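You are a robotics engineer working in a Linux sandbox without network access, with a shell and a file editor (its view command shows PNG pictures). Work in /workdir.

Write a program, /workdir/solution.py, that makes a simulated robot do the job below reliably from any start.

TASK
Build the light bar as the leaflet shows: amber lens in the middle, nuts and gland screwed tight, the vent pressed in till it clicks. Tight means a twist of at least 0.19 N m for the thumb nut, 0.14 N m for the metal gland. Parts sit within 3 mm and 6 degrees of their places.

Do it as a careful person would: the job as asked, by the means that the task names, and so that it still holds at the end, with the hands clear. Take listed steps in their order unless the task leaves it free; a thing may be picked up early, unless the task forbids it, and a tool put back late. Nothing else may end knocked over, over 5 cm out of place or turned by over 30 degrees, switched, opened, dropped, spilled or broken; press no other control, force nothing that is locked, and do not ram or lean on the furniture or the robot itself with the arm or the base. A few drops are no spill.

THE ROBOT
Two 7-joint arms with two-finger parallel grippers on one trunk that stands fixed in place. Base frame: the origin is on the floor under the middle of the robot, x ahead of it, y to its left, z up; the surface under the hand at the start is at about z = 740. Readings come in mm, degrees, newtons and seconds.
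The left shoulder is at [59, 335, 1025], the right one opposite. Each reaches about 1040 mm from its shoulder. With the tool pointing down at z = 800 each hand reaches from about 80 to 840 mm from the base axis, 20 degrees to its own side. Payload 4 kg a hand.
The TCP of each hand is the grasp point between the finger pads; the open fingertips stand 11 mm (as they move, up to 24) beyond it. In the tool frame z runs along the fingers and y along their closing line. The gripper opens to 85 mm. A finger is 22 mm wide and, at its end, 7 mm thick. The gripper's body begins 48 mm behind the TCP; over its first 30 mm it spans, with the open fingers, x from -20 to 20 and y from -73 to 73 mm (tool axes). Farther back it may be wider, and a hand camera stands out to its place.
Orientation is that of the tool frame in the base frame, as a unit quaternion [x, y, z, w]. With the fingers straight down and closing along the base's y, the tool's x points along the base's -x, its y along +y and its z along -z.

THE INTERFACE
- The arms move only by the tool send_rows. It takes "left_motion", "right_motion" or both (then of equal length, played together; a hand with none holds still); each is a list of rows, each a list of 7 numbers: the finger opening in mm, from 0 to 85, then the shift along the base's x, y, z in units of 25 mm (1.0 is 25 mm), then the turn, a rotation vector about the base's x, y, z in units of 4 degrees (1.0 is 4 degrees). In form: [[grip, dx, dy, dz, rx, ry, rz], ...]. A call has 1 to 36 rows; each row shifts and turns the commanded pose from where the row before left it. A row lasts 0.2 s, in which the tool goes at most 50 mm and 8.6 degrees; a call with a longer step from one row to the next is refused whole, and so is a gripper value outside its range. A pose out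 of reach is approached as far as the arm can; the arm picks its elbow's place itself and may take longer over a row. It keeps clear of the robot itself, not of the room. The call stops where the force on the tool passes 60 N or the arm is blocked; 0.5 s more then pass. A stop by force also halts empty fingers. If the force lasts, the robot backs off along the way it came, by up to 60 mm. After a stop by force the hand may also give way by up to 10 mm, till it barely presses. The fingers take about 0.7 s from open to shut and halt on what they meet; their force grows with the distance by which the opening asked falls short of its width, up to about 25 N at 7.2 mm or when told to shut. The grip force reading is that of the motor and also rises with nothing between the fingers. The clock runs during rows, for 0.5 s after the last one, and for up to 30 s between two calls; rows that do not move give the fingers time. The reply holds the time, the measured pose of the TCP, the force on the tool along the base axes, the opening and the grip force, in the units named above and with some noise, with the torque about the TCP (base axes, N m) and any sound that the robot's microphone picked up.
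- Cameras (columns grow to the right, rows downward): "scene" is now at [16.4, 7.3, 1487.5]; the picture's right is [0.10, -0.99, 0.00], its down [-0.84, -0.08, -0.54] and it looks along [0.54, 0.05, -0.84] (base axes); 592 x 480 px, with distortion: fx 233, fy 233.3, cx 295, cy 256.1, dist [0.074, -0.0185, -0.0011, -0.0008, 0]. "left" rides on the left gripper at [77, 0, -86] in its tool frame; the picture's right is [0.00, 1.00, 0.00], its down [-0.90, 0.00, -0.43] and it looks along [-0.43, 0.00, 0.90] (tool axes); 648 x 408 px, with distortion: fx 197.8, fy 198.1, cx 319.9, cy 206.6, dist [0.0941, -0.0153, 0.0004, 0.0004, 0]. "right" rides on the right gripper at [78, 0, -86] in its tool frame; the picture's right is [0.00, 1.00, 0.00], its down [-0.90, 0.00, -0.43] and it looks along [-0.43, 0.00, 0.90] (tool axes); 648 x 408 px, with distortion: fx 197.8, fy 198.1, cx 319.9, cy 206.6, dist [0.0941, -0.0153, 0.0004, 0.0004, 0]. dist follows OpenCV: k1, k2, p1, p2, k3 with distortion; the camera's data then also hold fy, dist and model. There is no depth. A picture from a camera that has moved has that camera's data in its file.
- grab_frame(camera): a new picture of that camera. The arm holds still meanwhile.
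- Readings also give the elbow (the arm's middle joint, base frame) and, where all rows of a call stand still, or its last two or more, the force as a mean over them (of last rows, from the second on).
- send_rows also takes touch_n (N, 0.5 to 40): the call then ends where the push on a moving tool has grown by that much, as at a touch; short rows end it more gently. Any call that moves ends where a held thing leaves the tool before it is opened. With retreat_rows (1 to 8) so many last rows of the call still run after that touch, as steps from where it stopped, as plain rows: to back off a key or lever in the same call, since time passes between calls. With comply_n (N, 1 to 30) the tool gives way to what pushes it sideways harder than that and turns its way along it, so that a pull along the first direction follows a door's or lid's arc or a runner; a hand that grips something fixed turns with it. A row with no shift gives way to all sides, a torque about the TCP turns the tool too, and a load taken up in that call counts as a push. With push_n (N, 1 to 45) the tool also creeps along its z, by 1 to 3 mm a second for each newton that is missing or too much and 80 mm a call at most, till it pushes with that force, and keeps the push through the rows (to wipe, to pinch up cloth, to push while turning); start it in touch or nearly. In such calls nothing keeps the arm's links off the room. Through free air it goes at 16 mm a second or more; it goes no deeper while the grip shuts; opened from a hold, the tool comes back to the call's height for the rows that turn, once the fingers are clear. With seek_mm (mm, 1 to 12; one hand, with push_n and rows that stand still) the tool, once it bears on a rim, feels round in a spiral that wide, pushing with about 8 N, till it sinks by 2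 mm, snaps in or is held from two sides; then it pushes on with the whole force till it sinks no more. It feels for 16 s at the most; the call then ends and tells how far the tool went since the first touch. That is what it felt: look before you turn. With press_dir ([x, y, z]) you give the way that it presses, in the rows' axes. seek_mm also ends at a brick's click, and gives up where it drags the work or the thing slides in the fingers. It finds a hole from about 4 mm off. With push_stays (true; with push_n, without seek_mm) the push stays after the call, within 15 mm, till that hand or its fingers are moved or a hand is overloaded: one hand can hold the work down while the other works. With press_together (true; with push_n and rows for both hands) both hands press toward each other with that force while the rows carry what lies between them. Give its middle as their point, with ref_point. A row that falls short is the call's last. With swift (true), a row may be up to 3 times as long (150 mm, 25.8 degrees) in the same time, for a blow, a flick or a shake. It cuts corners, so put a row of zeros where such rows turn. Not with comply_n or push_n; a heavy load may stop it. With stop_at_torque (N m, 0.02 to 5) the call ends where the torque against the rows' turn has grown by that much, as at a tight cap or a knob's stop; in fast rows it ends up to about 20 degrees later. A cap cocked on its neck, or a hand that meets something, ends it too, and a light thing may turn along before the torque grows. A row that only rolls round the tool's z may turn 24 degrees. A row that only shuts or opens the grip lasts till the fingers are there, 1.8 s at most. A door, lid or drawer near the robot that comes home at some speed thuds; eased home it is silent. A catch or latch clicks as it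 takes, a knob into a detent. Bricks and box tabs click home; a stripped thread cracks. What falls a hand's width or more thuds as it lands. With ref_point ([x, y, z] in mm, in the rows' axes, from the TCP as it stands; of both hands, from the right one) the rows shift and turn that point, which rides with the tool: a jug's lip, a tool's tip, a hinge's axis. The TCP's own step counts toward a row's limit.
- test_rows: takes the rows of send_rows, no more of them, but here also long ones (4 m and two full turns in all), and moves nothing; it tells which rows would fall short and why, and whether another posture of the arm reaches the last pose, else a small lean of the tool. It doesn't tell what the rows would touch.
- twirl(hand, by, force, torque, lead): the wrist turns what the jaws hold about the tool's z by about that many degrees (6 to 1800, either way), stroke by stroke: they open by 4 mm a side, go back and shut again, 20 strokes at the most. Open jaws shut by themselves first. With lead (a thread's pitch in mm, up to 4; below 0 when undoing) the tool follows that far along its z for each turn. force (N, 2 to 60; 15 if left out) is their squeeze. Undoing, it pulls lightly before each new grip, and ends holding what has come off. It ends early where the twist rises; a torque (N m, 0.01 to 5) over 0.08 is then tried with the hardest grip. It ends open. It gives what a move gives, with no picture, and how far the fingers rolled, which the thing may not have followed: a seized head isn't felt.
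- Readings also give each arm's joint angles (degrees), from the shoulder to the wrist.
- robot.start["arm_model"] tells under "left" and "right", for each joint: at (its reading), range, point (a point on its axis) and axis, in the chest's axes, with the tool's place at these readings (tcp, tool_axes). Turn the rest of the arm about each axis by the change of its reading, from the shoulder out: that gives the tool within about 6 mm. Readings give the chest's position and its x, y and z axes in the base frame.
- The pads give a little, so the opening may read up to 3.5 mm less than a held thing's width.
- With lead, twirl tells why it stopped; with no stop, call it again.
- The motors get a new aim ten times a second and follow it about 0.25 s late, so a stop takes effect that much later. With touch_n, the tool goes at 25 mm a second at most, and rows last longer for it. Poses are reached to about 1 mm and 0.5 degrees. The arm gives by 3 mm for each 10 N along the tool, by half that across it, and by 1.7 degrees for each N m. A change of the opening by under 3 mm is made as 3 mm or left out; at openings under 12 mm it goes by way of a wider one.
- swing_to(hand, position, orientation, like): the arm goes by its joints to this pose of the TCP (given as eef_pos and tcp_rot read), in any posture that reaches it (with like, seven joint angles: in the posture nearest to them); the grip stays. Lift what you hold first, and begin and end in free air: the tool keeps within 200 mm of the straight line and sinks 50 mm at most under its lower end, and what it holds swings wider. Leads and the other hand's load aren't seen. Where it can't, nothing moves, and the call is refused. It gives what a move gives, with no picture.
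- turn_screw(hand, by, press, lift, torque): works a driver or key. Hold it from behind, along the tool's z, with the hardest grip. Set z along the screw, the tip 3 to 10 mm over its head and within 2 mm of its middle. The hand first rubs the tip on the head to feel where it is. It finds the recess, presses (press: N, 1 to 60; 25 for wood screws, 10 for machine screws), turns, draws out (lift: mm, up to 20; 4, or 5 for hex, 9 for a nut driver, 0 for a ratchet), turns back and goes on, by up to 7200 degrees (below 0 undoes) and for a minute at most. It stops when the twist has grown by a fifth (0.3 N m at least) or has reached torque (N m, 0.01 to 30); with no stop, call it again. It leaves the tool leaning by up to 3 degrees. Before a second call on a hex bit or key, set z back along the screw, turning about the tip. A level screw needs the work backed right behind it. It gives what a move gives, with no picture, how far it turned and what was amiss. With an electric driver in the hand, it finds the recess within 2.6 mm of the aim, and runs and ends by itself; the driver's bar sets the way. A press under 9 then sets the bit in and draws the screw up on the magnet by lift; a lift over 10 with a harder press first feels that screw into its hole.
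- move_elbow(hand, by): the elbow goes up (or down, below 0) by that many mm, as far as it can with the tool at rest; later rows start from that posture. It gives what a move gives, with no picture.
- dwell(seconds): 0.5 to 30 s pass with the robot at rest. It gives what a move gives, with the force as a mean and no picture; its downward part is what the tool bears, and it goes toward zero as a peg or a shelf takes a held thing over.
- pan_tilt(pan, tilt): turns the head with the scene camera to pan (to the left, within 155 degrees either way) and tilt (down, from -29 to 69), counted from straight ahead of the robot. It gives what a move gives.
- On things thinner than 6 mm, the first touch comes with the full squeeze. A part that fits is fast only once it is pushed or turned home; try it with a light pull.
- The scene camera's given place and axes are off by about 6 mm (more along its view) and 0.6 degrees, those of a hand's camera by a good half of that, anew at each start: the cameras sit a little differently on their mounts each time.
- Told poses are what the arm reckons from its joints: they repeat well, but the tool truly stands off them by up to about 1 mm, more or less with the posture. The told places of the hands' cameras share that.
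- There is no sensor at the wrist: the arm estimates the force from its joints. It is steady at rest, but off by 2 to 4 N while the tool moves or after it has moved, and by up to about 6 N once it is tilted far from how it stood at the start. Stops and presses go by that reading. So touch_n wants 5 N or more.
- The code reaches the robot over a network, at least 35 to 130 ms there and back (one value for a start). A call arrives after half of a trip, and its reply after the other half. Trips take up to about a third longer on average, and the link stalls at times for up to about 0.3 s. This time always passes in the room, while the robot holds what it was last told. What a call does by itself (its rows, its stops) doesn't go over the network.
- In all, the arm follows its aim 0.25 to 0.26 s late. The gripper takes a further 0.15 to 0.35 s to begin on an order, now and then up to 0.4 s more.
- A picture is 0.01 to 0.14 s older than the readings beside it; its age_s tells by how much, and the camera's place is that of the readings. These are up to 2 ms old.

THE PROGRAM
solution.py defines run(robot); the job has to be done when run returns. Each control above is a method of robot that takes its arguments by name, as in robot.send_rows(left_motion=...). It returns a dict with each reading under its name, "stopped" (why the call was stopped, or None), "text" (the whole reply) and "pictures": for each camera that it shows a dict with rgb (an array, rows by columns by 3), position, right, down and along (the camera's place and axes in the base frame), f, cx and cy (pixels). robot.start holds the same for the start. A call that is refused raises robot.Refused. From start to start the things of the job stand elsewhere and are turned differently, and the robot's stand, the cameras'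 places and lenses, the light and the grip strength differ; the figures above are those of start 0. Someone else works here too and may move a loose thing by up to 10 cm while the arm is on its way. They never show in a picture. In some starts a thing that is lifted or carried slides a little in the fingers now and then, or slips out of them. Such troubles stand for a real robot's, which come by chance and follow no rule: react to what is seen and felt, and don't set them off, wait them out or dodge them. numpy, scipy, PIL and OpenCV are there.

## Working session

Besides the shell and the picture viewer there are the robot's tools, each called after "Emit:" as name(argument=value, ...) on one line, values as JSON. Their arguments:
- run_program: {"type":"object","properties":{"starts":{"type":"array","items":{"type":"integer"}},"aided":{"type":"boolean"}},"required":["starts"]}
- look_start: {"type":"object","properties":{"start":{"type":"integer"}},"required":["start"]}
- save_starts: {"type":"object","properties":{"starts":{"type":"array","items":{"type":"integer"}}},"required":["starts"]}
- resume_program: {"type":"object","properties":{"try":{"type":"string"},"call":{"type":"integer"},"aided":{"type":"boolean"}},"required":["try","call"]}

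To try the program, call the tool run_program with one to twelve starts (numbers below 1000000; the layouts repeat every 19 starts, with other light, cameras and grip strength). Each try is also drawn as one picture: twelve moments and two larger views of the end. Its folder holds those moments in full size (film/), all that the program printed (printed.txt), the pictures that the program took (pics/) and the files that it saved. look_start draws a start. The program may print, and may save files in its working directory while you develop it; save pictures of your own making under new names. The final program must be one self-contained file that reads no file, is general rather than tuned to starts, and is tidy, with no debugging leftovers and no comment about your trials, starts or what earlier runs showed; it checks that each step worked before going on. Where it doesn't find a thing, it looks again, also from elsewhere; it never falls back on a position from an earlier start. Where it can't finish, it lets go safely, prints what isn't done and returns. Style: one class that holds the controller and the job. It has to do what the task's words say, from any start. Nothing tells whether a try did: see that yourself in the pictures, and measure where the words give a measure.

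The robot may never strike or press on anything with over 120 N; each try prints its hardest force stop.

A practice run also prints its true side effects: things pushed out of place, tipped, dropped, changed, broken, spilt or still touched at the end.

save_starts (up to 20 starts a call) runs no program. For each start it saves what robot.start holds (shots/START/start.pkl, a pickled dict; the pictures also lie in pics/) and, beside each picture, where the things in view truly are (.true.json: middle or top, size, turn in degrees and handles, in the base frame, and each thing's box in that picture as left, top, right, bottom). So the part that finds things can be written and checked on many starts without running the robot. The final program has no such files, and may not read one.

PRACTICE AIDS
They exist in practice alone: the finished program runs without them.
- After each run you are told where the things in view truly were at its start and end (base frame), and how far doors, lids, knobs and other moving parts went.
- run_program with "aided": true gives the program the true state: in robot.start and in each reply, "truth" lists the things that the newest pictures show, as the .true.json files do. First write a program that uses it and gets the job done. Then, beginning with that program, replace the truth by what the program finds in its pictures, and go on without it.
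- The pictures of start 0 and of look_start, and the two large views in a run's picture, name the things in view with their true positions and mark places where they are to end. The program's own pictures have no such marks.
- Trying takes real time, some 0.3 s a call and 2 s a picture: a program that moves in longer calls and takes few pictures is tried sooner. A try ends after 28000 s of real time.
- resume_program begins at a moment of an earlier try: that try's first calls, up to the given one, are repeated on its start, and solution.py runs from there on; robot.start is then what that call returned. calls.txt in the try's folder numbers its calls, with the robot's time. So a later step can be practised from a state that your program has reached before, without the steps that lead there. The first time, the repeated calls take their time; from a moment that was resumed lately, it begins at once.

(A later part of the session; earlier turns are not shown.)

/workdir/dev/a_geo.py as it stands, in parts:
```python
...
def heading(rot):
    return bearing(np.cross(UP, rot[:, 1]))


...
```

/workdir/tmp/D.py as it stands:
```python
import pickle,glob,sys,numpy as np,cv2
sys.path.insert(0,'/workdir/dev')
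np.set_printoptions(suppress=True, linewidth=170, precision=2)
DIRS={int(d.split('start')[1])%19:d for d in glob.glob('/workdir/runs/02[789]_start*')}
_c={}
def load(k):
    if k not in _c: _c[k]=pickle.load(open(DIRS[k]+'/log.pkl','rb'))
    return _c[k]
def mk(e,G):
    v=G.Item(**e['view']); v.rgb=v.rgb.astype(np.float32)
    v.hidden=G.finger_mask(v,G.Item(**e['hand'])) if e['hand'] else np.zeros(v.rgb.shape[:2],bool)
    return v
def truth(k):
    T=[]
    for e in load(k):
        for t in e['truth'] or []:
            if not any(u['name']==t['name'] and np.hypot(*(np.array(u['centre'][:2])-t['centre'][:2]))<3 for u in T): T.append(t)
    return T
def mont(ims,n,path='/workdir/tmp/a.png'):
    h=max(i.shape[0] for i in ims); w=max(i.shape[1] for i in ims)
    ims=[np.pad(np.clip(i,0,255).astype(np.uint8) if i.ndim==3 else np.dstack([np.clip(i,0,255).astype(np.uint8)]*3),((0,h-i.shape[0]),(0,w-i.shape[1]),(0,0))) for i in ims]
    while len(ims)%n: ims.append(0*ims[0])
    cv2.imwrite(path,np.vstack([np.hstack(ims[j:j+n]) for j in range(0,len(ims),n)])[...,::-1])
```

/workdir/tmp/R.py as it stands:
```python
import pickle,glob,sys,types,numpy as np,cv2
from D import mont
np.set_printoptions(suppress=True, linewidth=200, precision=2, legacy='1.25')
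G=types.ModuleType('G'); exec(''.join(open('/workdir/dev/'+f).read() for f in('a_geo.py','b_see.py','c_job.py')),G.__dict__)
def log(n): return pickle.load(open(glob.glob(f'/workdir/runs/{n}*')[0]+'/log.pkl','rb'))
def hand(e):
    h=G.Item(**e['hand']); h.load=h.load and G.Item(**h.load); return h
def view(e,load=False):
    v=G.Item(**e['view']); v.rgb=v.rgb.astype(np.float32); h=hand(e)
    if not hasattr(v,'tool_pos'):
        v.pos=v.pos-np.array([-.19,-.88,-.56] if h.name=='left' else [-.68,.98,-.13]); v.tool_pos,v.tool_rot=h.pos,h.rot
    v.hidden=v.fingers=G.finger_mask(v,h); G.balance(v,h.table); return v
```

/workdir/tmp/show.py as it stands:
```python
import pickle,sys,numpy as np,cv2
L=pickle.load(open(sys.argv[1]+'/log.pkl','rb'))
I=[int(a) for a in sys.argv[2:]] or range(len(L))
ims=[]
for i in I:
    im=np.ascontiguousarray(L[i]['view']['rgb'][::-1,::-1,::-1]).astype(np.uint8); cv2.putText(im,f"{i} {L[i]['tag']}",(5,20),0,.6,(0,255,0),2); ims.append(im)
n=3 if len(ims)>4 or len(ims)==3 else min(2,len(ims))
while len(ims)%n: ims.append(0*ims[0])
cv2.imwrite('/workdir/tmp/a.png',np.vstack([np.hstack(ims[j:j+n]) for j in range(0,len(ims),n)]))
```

```bash
cd /workdir && head -c 1500 runs/033_start14/calls.txt; echo; sed -n 145,160p runs/033_start14/printed.txt | cut -c1-250; python3 - <<'E'
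import sys; sys.path.insert(0,'tmp')
from R import *
L=log('033_start14')
for i,e in enumerate(L):
    if e['kind']=='hood' and i<112: print(i,e['tag'],e['cam'],round(e['clock']),e['hand']['pos'].round(),round(G.heading(e['hand']['rot'])),round(e['hand']['roll']), round(e['hand']['aim'][2]))
E
```

```text
1 5.6 s send_rows
2 11.2 s send_rows
3 11.2 s test_rows
4 15.1 s send_rows
5 15.1 s grab_frame
6 19.3 s test_rows
7 23.1 s send_rows
8 23.1 s grab_frame
9 23.4 s test_rows
10 25.8 s send_rows
11 25.9 s grab_frame
12 26.1 s test_rows
13 29.9 s send_rows
14 30.0 s grab_frame
15 30.3 s test_rows
16 33.4 s send_rows
17 33.5 s grab_frame
18 33.8 s test_rows
19 36.0 s send_rows
20 36.0 s grab_frame
21 36.3 s test_rows
22 40.1 s send_rows
23 40.2 s grab_frame
24 40.5 s test_rows
25 44.3 s send_rows
26 44.4 s grab_frame
27 44.6 s test_rows
28 46.8 s send_rows
29 46.9 s grab_frame
30 47.5 s test_rows
31 47.6 s test_rows
32 52.6 s send_rows
33 56.1 s send_rows
34 56.2 s grab_frame
35 56.5 s test_rows
36 60.3 s send_rows
37 60.4 s grab_frame
38 60.6 s test_rows
39 64.4 s send_rows
40 64.5 s grab_frame
41 64.8 s test_rows
42 68.0 s send_rows
43 68.0 s grab_frame
44 68.3 s test_rows
45 70.5 s send_rows
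46 70.6 s grab_frame
47 70.9 s test_rows
48 74.6 s send_rows
49 74.7 s grab_frame
50 75.0 s test_rows
51 78.8 s send_rows
52 78.9 s grab_frame
53 79.2 s test_rows
54 81.4 s send_rows
55 81.4 s grab_frame
56 82.3 s test_rows
57 86.3 s send_rows
58 88.6 s send_rows
59 88.6 s grab_frame
60 92.3 s test_rows
61 95.5 s send_rows
62 95.5 s grab_frame
63 99.1 s test_rows
64 101.9 s send_rows
65 105.1 s send_rows
66 105.2 s grab_frame
67 109.3 s test_rows
68 112.1 s send_rows
69 112.1 s grab_frame
70 115.4 s test_rows
71 118.8 s send_rows
72 118.8 s grab_frame
73 122.6 s test_rows
74 125.2 s send_ro
STEP hood [-31.2   0. ] 695
   [98 inspect]   inspect left hood [806. 104. 740.] [('hood', array([804.5, 103.5, 739.9]), 87.5, 0.96)]
   grasp left -88 z [ 0.07 -0.71 -0.7 ] False 32.1
   [99 take:hover]   hover [-0.  -0.2  0. ] 0.0 0.79
   took hood err [-0.3 -0.1 -0.7] width 58.1
   [100 take:held]   [101 set_aside]   aside [584. 160. 740.] 180.0 0
   set down at [ 0.2 -0.3  2.2]
   [102 inspect]   inspect left hood [584. 160. 740.] [('hood', array([583.7, 158.7, 739.9]), 176.9, 0.88)]
   grasp left -3 z [ 0.  0. -1.] True 4.8
   [103 take:hover]   hover [-0.3  0.1  0. ] 0.0 0.85
   took hood err [ 0.2 -0.2 -0.2] width 55.9
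   [104 take:held]   [105 locate:place]   base left [658.4 -81.9 740.4] -85.68 0.9 113
   short [623.1 -53.3 877.4] [656.11 -50.96 834.66]
Setback: the left hand fell short
   [106 set_aside]   aside [584. 280. 740.] 180.0 0
   set down at [0.7 0.2 0.2]
98 inspect left 704 [755. 102. 866.] 0 30 0
99 take:hover left 710 [801. 132. 807.] -88 -88 -88
100 take:held left 714 [803. 111. 784.] -89 -89 -88
101 set_aside left 720 [488. 250. 860.] -90 -77 -90
102 inspect left 744 [532. 160. 867.] 0 -122 0
103 take:hover left 747 [584. 159. 817.] -3 -141 -3
104 take:held left 752 [584. 159. 782.] -3 -140 -3
105 locate:place left 756 [579. -60. 889.] 0 -130 0
106 set_aside left 764 [507. 280. 889.] 0 -114 0
107 inspect left 787 [532. 280. 867.] 0 -106 0
108 take:hover left 790 [584. 280. 817.] 0 -124 0
109 take:held left 794 [584. 280. 782.] 0 -122 0
110 locate:place left 799 [580. -60. 888.] 0 -115 0
111 set_aside left 807 [590. 458. 889.] 30 -117 30
```

View /workdir/runs/033_start17/film.png

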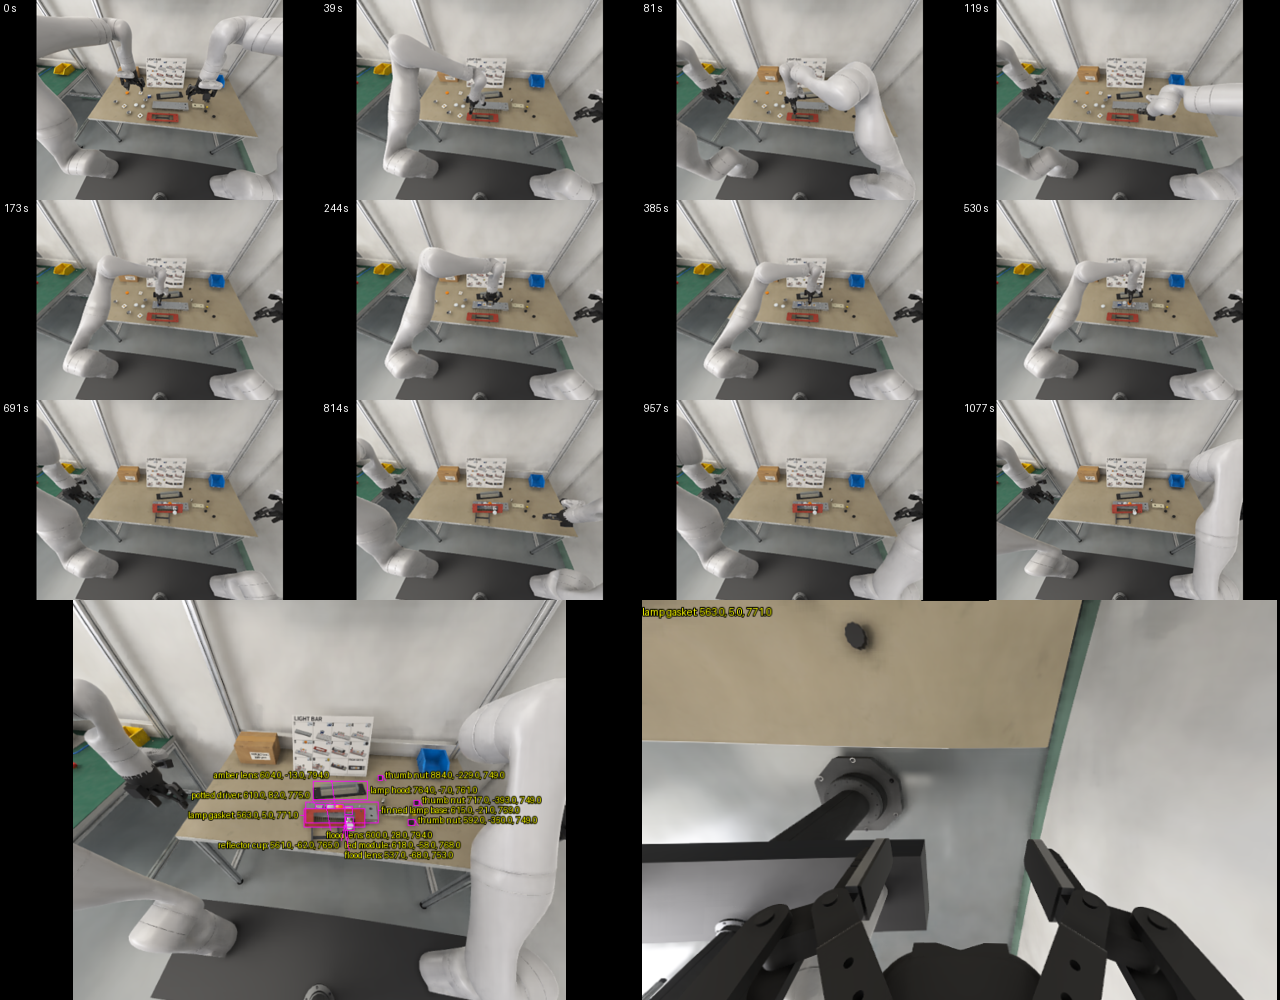

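```bash
cd /workdir && python3 tmp/show.py runs/033_start17 85 86 87 88 89 90 && python3 - <<'E'
import sys; sys.path.insert(0,'tmp')
from R import *
L=log('033_start17')
for i in range(85,91):
    e=L[i]; print(i,e['tag'],e['cam'],round(e['clock']),e['hand']['pos'].round(),round(G.heading(e['hand']['rot'])),round(e['hand']['roll']), e['hand']['width'], [(t['centre'],t['tilt']) for t in e['truth'] if 'gasket' in t['name']])
E
```

```text
85 inspect left 576 [424.  40. 866.] 0 67 85.2 [([477.0, 40.0, 754.0], 0)]
86 take:hover left 582 [477.  40. 797.] -87 -23 85.2 [([477.0, 40.0, 754.0], 0)]
87 take:held left 588 [478.  38. 762.] -87 -21 84.0 [([477.0, 40.0, 754.0], 0)]
88 locate:place left 593 [538.  -1. 889.] 0 44 84.0 [([536.0, -1.0, 880.0], 0)]
89 inspect left 602 [553.   7. 866.] 0 54 83.2 [([566.0, 3.0, 773.0], 49)]
90 inspect right 612 [427. -23. 866.] 0 -79 85.2 [([566.0, 3.0, 773.0], 49)]
```

View /workdir/tmp/a.png

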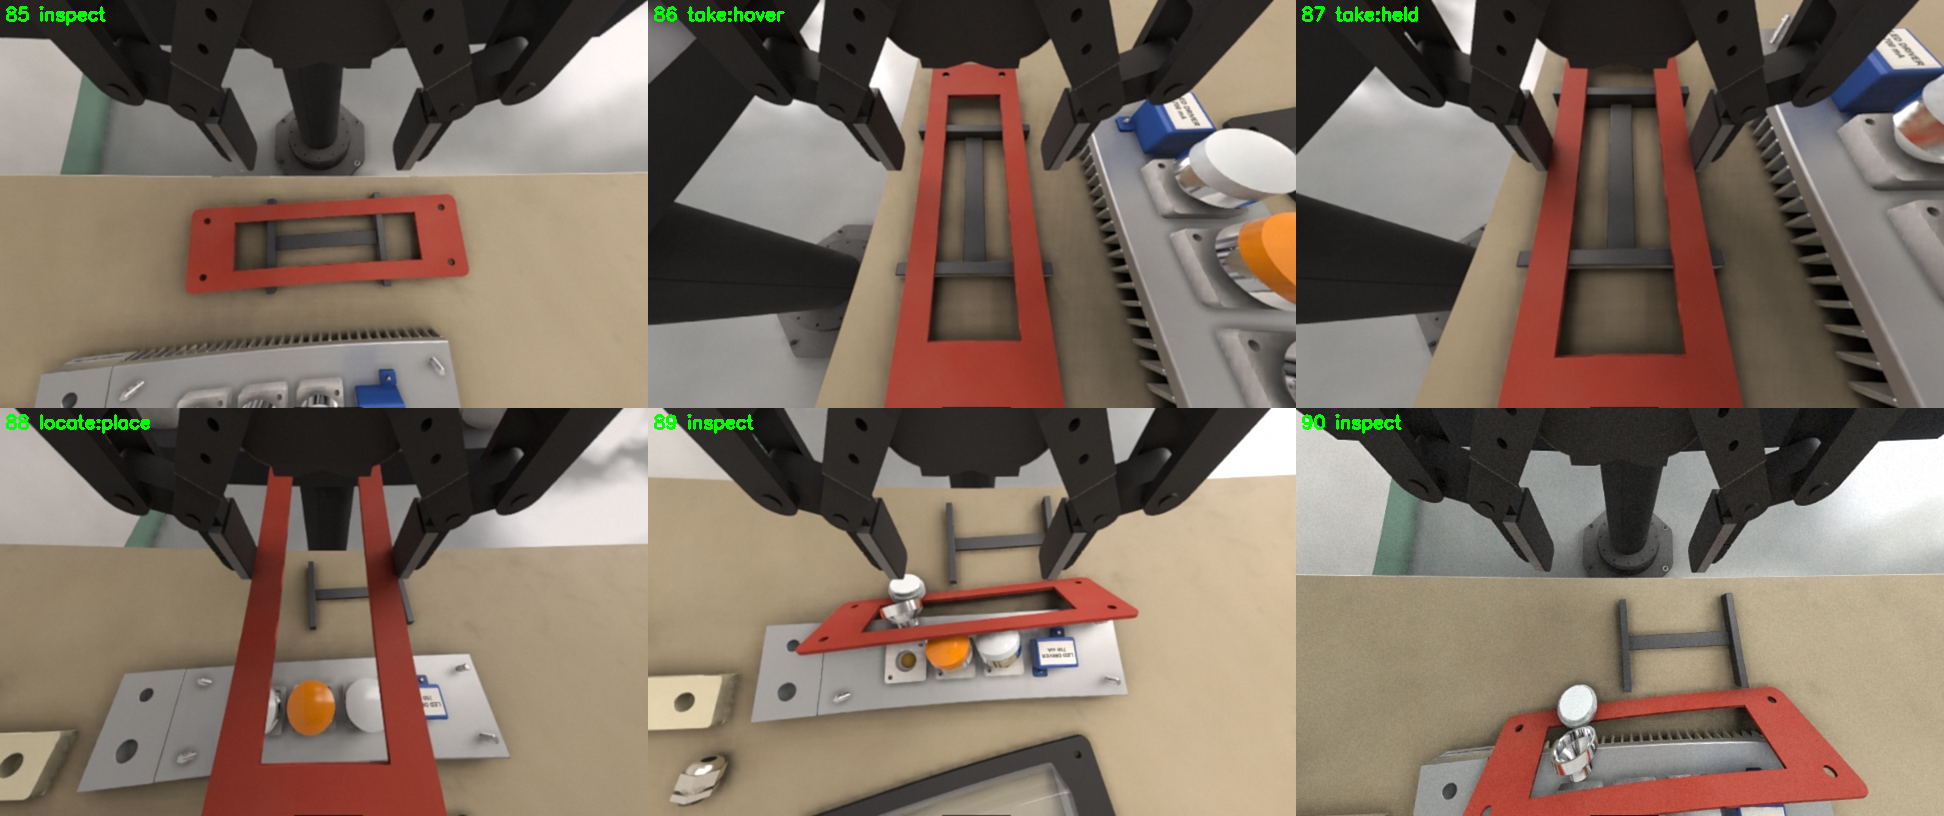

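```bash
cd /workdir && for s in 0 5 14 1 9 17; do echo "=== $s"; awk '/^STEP/{k=$2} /drop/{ if ($0 !~ /drop 0.0 .* drop 0.0/) print k, $0} /seat \(/{ if ($0 !~ /seat \(0, 0\)/) print k,$0} /heard/{print k,$0}' runs/033_start$s/printed.txt | cut -c1-150; done; sed -n 26,54p runs/033_start14/printed.txt | cut -c1-200;  sed -n 25,41p runs/033_start9/printed.txt | cut -c1-200; sed -n 113,169p runs/033_start5/printed.txt | cut -c1-250 | grep -v "^   no:"
```

```text
=== 0
module    drop 1.5   [41 place] drop 2.5
nut    drop 0.0   [108 place] drop 1.5
=== 5
=== 14
=== 1
flood    drop 3.5   [70 place] drop 4.5
hood    drop 0.0   [94 place] drop 1.5
=== 9
=== 17
module    drop 5.0   [46 place] drop 5.5
STEP module [-9.9  0. ] 224
   [36 inspect]   inspect left module [510. 133. 740.] [('module', array([511.5, 133. , 739.9]), 25.1, 1.0)]
   no: right [512. 133. 765.] 25 .0 mm and 0.0 degrees; no clear posture reaches the last pose from here; it does with the tool turned by [14.0, 6.0, 0.0] degrees about the base axes)
   grasp left 25 z [ 0.23  0.11 -0.97] True 6.4
   [37 take:hover]   hover [-0.2  0.   0. ] -0.0 0.94
   took module err [ 0.9 -0.4 -0.4] width 28.3
Setback: the module is not between the fingers
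   [38 inspect]   inspect left module [509. 132. 767.] [('module', array([553.9, 203.8, 739.9]), 34.1, 0.98)]
   [39 inspect]   inspect left module [554. 204. 740.] [('module', array([553.9, 204. , 739.9]), 34.1, 1.0)]
   grasp left -56 z [ 0.15 -0.21 -0.97] False 19.3
   [40 take:hover]   hover [-0.1 -0.   0. ] -0.0 0.9
   took module err [-0.7 -0.2 -0.6] width 37.9
   [41 take:held]   [42 set_aside]   aside [ 560. -248.  740.] 30.0 -60
   set down at [ 0.9 -0.7  0. ]
   no: right [ 509. -257.  812.] 10 .0 mm and 1.0 degrees; no clear posture reaches the last pose from here; it does with the tool turned by [14.0, 2.0, 4.0] degrees about the base axes)
   no: right [ 527. -254.  804.] 10 uld fall short: row 2, 3 (row 2: the arm would meet the other arm; short by 22.0 mm and 2.0 degrees; another posture of the arm reaches the last pose)
   no: right [ 546. -250.  800.] 10 uld fall short: row 2, 3 (row 2: the arm would meet the other arm; short by 17.0 mm and 2.0 degrees; another posture of the arm reaches the last pose)
   no: right [ 566. -247.  799.] 10 uld fall short: row 2, 3 (row 2: the arm would meet the other arm; short by 15.0 mm and 2.0 degrees; another posture of the arm reaches the last pose)
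   no: right [ 484. -261.  829.] 10 .0 mm and 1.0 degrees; no clear posture reaches the last pose from here; it does with the tool turned by [15.0, 3.0, 0.0] degrees about the base axes)
   [43 inspect]   inspect right module [ 560. -248.  740.] [('module', array([ 560.7, -248.3,  739.6]), 30.1, 1.0)]
   grasp right 30 z [ 0.  0. -1.] True 1.5
   [44 take:hover]   hover [-0.2  0.2 -0. ] -0.0 1.0
   took module err [-0.2  0.3 -0.2] width 37.9
   [45 take:held]   [46 locate:place]   base right [658.3 -81.8 740. ] -85.9 0.91 188
   drop 0.0   [47 place] drop 0.0
   seat (0, 0) 0.1 err [0.1 0.3 0.1] [-0.2 -0.   0. ] 6.1
   [48 locate:place]   base right [658.4 -82.  740. ] -85.89 0.88 183
   confirm [-0.3  0.4] 0.97 change 1.08
STEP module [37.3  0. ] 331
STEP module [-9.9  0. ] 256
   [39 inspect]   inspect left module [473. 314. 740.] [('module', array([473.2, 312.6, 740.1]), -1.4, 1.0)]
   grasp left -1 z [ 0.  0. -1.] True 1.1
   [40 take:hover]   hover [-0.3  0.1  0. ] -0.1 0.96
   took module err [ 0.5  0.3 -0.1] width 28.1
Setback: the module is not between the fingers
   [41 inspect]   inspect left module [474. 312. 765.] [('module', array([484.3, 408.1, 740.1]), -4.4, 0.96)]
   [42 inspect]   inspect left module [484. 408. 740.] [('module', array([484.8, 408. , 740.1]), -4.2, 1.0)]
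   grasp left -4 z [ 0.  0. -1.] True 1.3
   [43 take:hover]   hover [-0.4 -0.2  0. ] -0.0 0.96
   took module err [-0.1  0.1 -0.6] width 38.0
   [44 take:held]   [45 locate:place]   base left [594.5  70.5 740.4] -89.01 0.99 205
   drop 0.0   [46 place] drop 0.0
   seat (0, 0) 0.3 err [ 0.2 -0.3  0.3] [ 0.2 -0.2  0.3] 8.8
   [47 locate:place]   base left [594.4  70.6 740.4] -89.04 1.0 207
   confirm [0.1 0.3] 0.96 change 1.1
STEP module [37.3  0. ] 316
STEP gasket [-31.2   0. ] 606
   [88 inspect]   inspect right gasket [494.  -4. 752.] [('gasket', array([494.6,  -4.6, 751.7]), 86.0, 1.0)]
   grasp right 86 z [ 0.  0. -1.] True 2.7
   [89 take:hover]   hover [-0.2 -0.6 -0.4] -0.0 0.99
Setback: the right hand was stopped: stopped in row 7 (right hand): the force on the tool changed by as much as was asked; the commanded pose now lies on the row's line, as far along as the tool got
   inspect left gasket [494.  24. 752.] []
Setback: the gasket is not where it was seen
   [90 survey]   [91 survey]   [92 inspect]   inspect right gasket [494. -10. 752.] [('gasket', array([494.3,  -4.6, 751.8]), 86.0, 1.0)]
   grasp right 86 z [ 0.  0. -1.] True 2.7
   [93 take:hover]   hover [ 0.1 -0.7 -0.4] -0.0 1.0
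   took gasket err [0.2 0.  0.2] width 84.0
   [94 take:held]   [95 locate:place]   base right [614.2  19.5 740.1] -92.21 0.91 96
   drop 0.0   [96 place] drop 0.0
   seat (0, 0) 1.9 err [-0.1 -0.1  1.9] [ 0.1  0.1 -0.1] 8.5
   [97 locate:place]   base right [614.3  19.1 739.9] -92.15 0.98 242
   confirm [0. 0.] 0.86 change 1.03
STEP hood [-31.2   0. ] 693
   [98 inspect]   inspect left hood [728.  24. 740.] [('hood', array([727.1,  25. , 740.2]), 87.3, 0.9)]
   grasp left -93 z [-0.01 -0.26 -0.97] True 10.6
   [99 take:hover]   hover [-0.1  0.3  0. ] -0.0 0.86
   took hood err [-0.2  0.5 -0.3] width 56.1
   [100 take:held]   [101 locate:place]   base left [613.5  19.5 740.6] -92.14 0.98 144
   drop 0.0   [102 place] drop 0.0
   seat (0, 0) 0.0 err [ 0.2 -0.5  0. ] [-0.1 -0.3 -0.1] 4.2
   [103 locate:place]   base left [614.   19.3 740.5] -92.28 0.97 239
   confirm [ 0.  -0.1] 0.74 change 1.0
STEP nut [93.65 28.  ] 745
```

```bash
cd /workdir && sed -n 203,225p runs/033_start1/printed.txt | cut -c1-330; python3 - <<'E'
import sys; sys.path.insert(0,'tmp')
from R import *
ims=[]
for r,I in (('033_start0',(136,137)),('033_start1',(None,))):
    L=log(r)
    if I[0] is None: I=[i for i,e in enumerate(L) if e['kind']=='gland'][:4]
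    for i in I:
        e=L[i]; print(r,i,e['tag'],e['cam'],round(e['clock']),e['hand']['pos'].round(),round(G.heading(e['hand']['rot'])),round(e['hand']['roll']), [(t['centre'],t['tilt'],t.get('turn')) for t in e['truth'] if 'gland' in t['name']])
        im=np.ascontiguousarray(e['view']['rgb'][::-1,::-1,::-1]).astype(np.uint8); cv2.putText(im,f"{r} {i} {e['tag']}",(5,20),0,.6,(0,255,0),2); ims.append(im)
cv2.imwrite('tmp/a.png',np.vstack([np.hstack(ims[j:j+3]) for j in (0,3)]))
E
```

```text
STEP gland [146.7  20.1] 1441
   [124 survey]   [125 survey]   [126 inspect]   inspect right gland [ 342. -255.  740.] [('lying', array([ 338.6, -259.2,  740. ]), 212.0, 1.3), ('lying', array([ 427. , -133.4,  740. ]), 48.0, 1.02)]
   no: left [ 326. -267.  769.] -148 uld fall short: row 4, 5 (row 4: the arm would meet the other arm; short by 34.0 mm and 6.0 degrees; another posture of the arm reaches the last pose)
   no: left [ 339. -259.  766.] -148  mm and 0.0 degrees; no clear posture reaches the last pose from here; it does with the tool turned by [-13.0, -8.0, 0.0] degrees about the base axes)
   no: left [ 339. -259.  766.] 32  mm and 0.0 degrees; no clear posture reaches the last pose from here; it does with the tool turned by [-3.0, -15.0, 0.0] degrees about the base axes)
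   no: left [ 342. -257.  768.] -148  mm and 0.0 degrees; no clear posture reaches the last pose from here; it does with the tool turned by [-12.0, -8.0, 4.0] degrees about the base axes)
   no: left [ 336. -261.  768.] 32 mm and 0.0 degrees; no clear posture reaches the last pose from here; it does with the tool turned by [-3.0, -14.0, -3.0] degrees about the base axes)
   grasp left -148 z [-0.42 -0.26 -0.87] False 21.6
   [127 inspect]   inspect left lying [ 339. -259.  740.] [('lying', array([ 337.6, -258.7,  740.1]), 212.0, 1.23), ('lying', array([ 491.1, -251.4,  740.1]), 268.0, 1.47)]
   grasp left -148 z [ 0.42  0.26 -0.87] True 11.8
   [128 take:hover]   hover [-11.4  -9.    0. ] -160.0 0.91
Setback: the lying has moved
   [129 inspect]   inspect right gland [ 338. -259.  740.] [('lying', array([ 339.1, -259.3,  740. ]), 212.0, 1.25)]
   no: left [ 327. -267.  769.] -148 uld fall short: row 4, 5 (row 4: the arm would meet the other arm; short by 31.0 mm and 6.0 degrees; another posture of the arm reaches the last pose)
   no: left [ 339. -259.  766.] -148  mm and 0.0 degrees; no clear posture reaches the last pose from here; it does with the tool turned by [-13.0, -8.0, 0.0] degrees about the base axes)
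   no: left [ 339. -259.  766.] 32  mm and 0.0 degrees; no clear posture reaches the last pose from here; it does with the tool turned by [-3.0, -15.0, 0.0] degrees about the base axes)
   no: left [ 342. -257.  768.] -148  mm and 0.0 degrees; no clear posture reaches the last pose from here; it does with the tool turned by [-12.0, -8.0, 4.0] degrees about the base axes)
   no: left [ 336. -261.  768.] 32 mm and 0.0 degrees; no clear posture reaches the last pose from here; it does with the tool turned by [-3.0, -14.0, -3.0] degrees about the base axes)
   grasp left -148 z [-0.42 -0.26 -0.87] False 21.6
   [130 inspect]   inspect left lying [ 339. -259.  740.] [('lying', array([ 337.6, -259.2,  740.1]), 212.0, 1.21), ('lying', array([ 491. , -251.5,  740.1]), 268.0, 1.42)]
   grasp left -148 z [ 0.42  0.26 -0.87] True 11.9
   [131 take:hover]   hover [-13.2  -8.4   0. ] -168.0 0.92
Setback: the lying has moved
033_start0 136 inspect right 1490 [ 376. -262.  802.] 13 0 []
033_start0 137 take:hover right 1499 [ 430. -276.  797.] -124 -21 []
033_start1 124 survey right 1448 [ 538. -424.  960.] -50 -58 []
033_start1 125 survey right 1454 [ 378. -252.  959.] 70 96 []
033_start1 126 inspect right 1460 [ 372. -298.  788.] 125 119 []
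033_start1 127 inspect left 1475 [ 315. -211.  787.] -65 37 []
```

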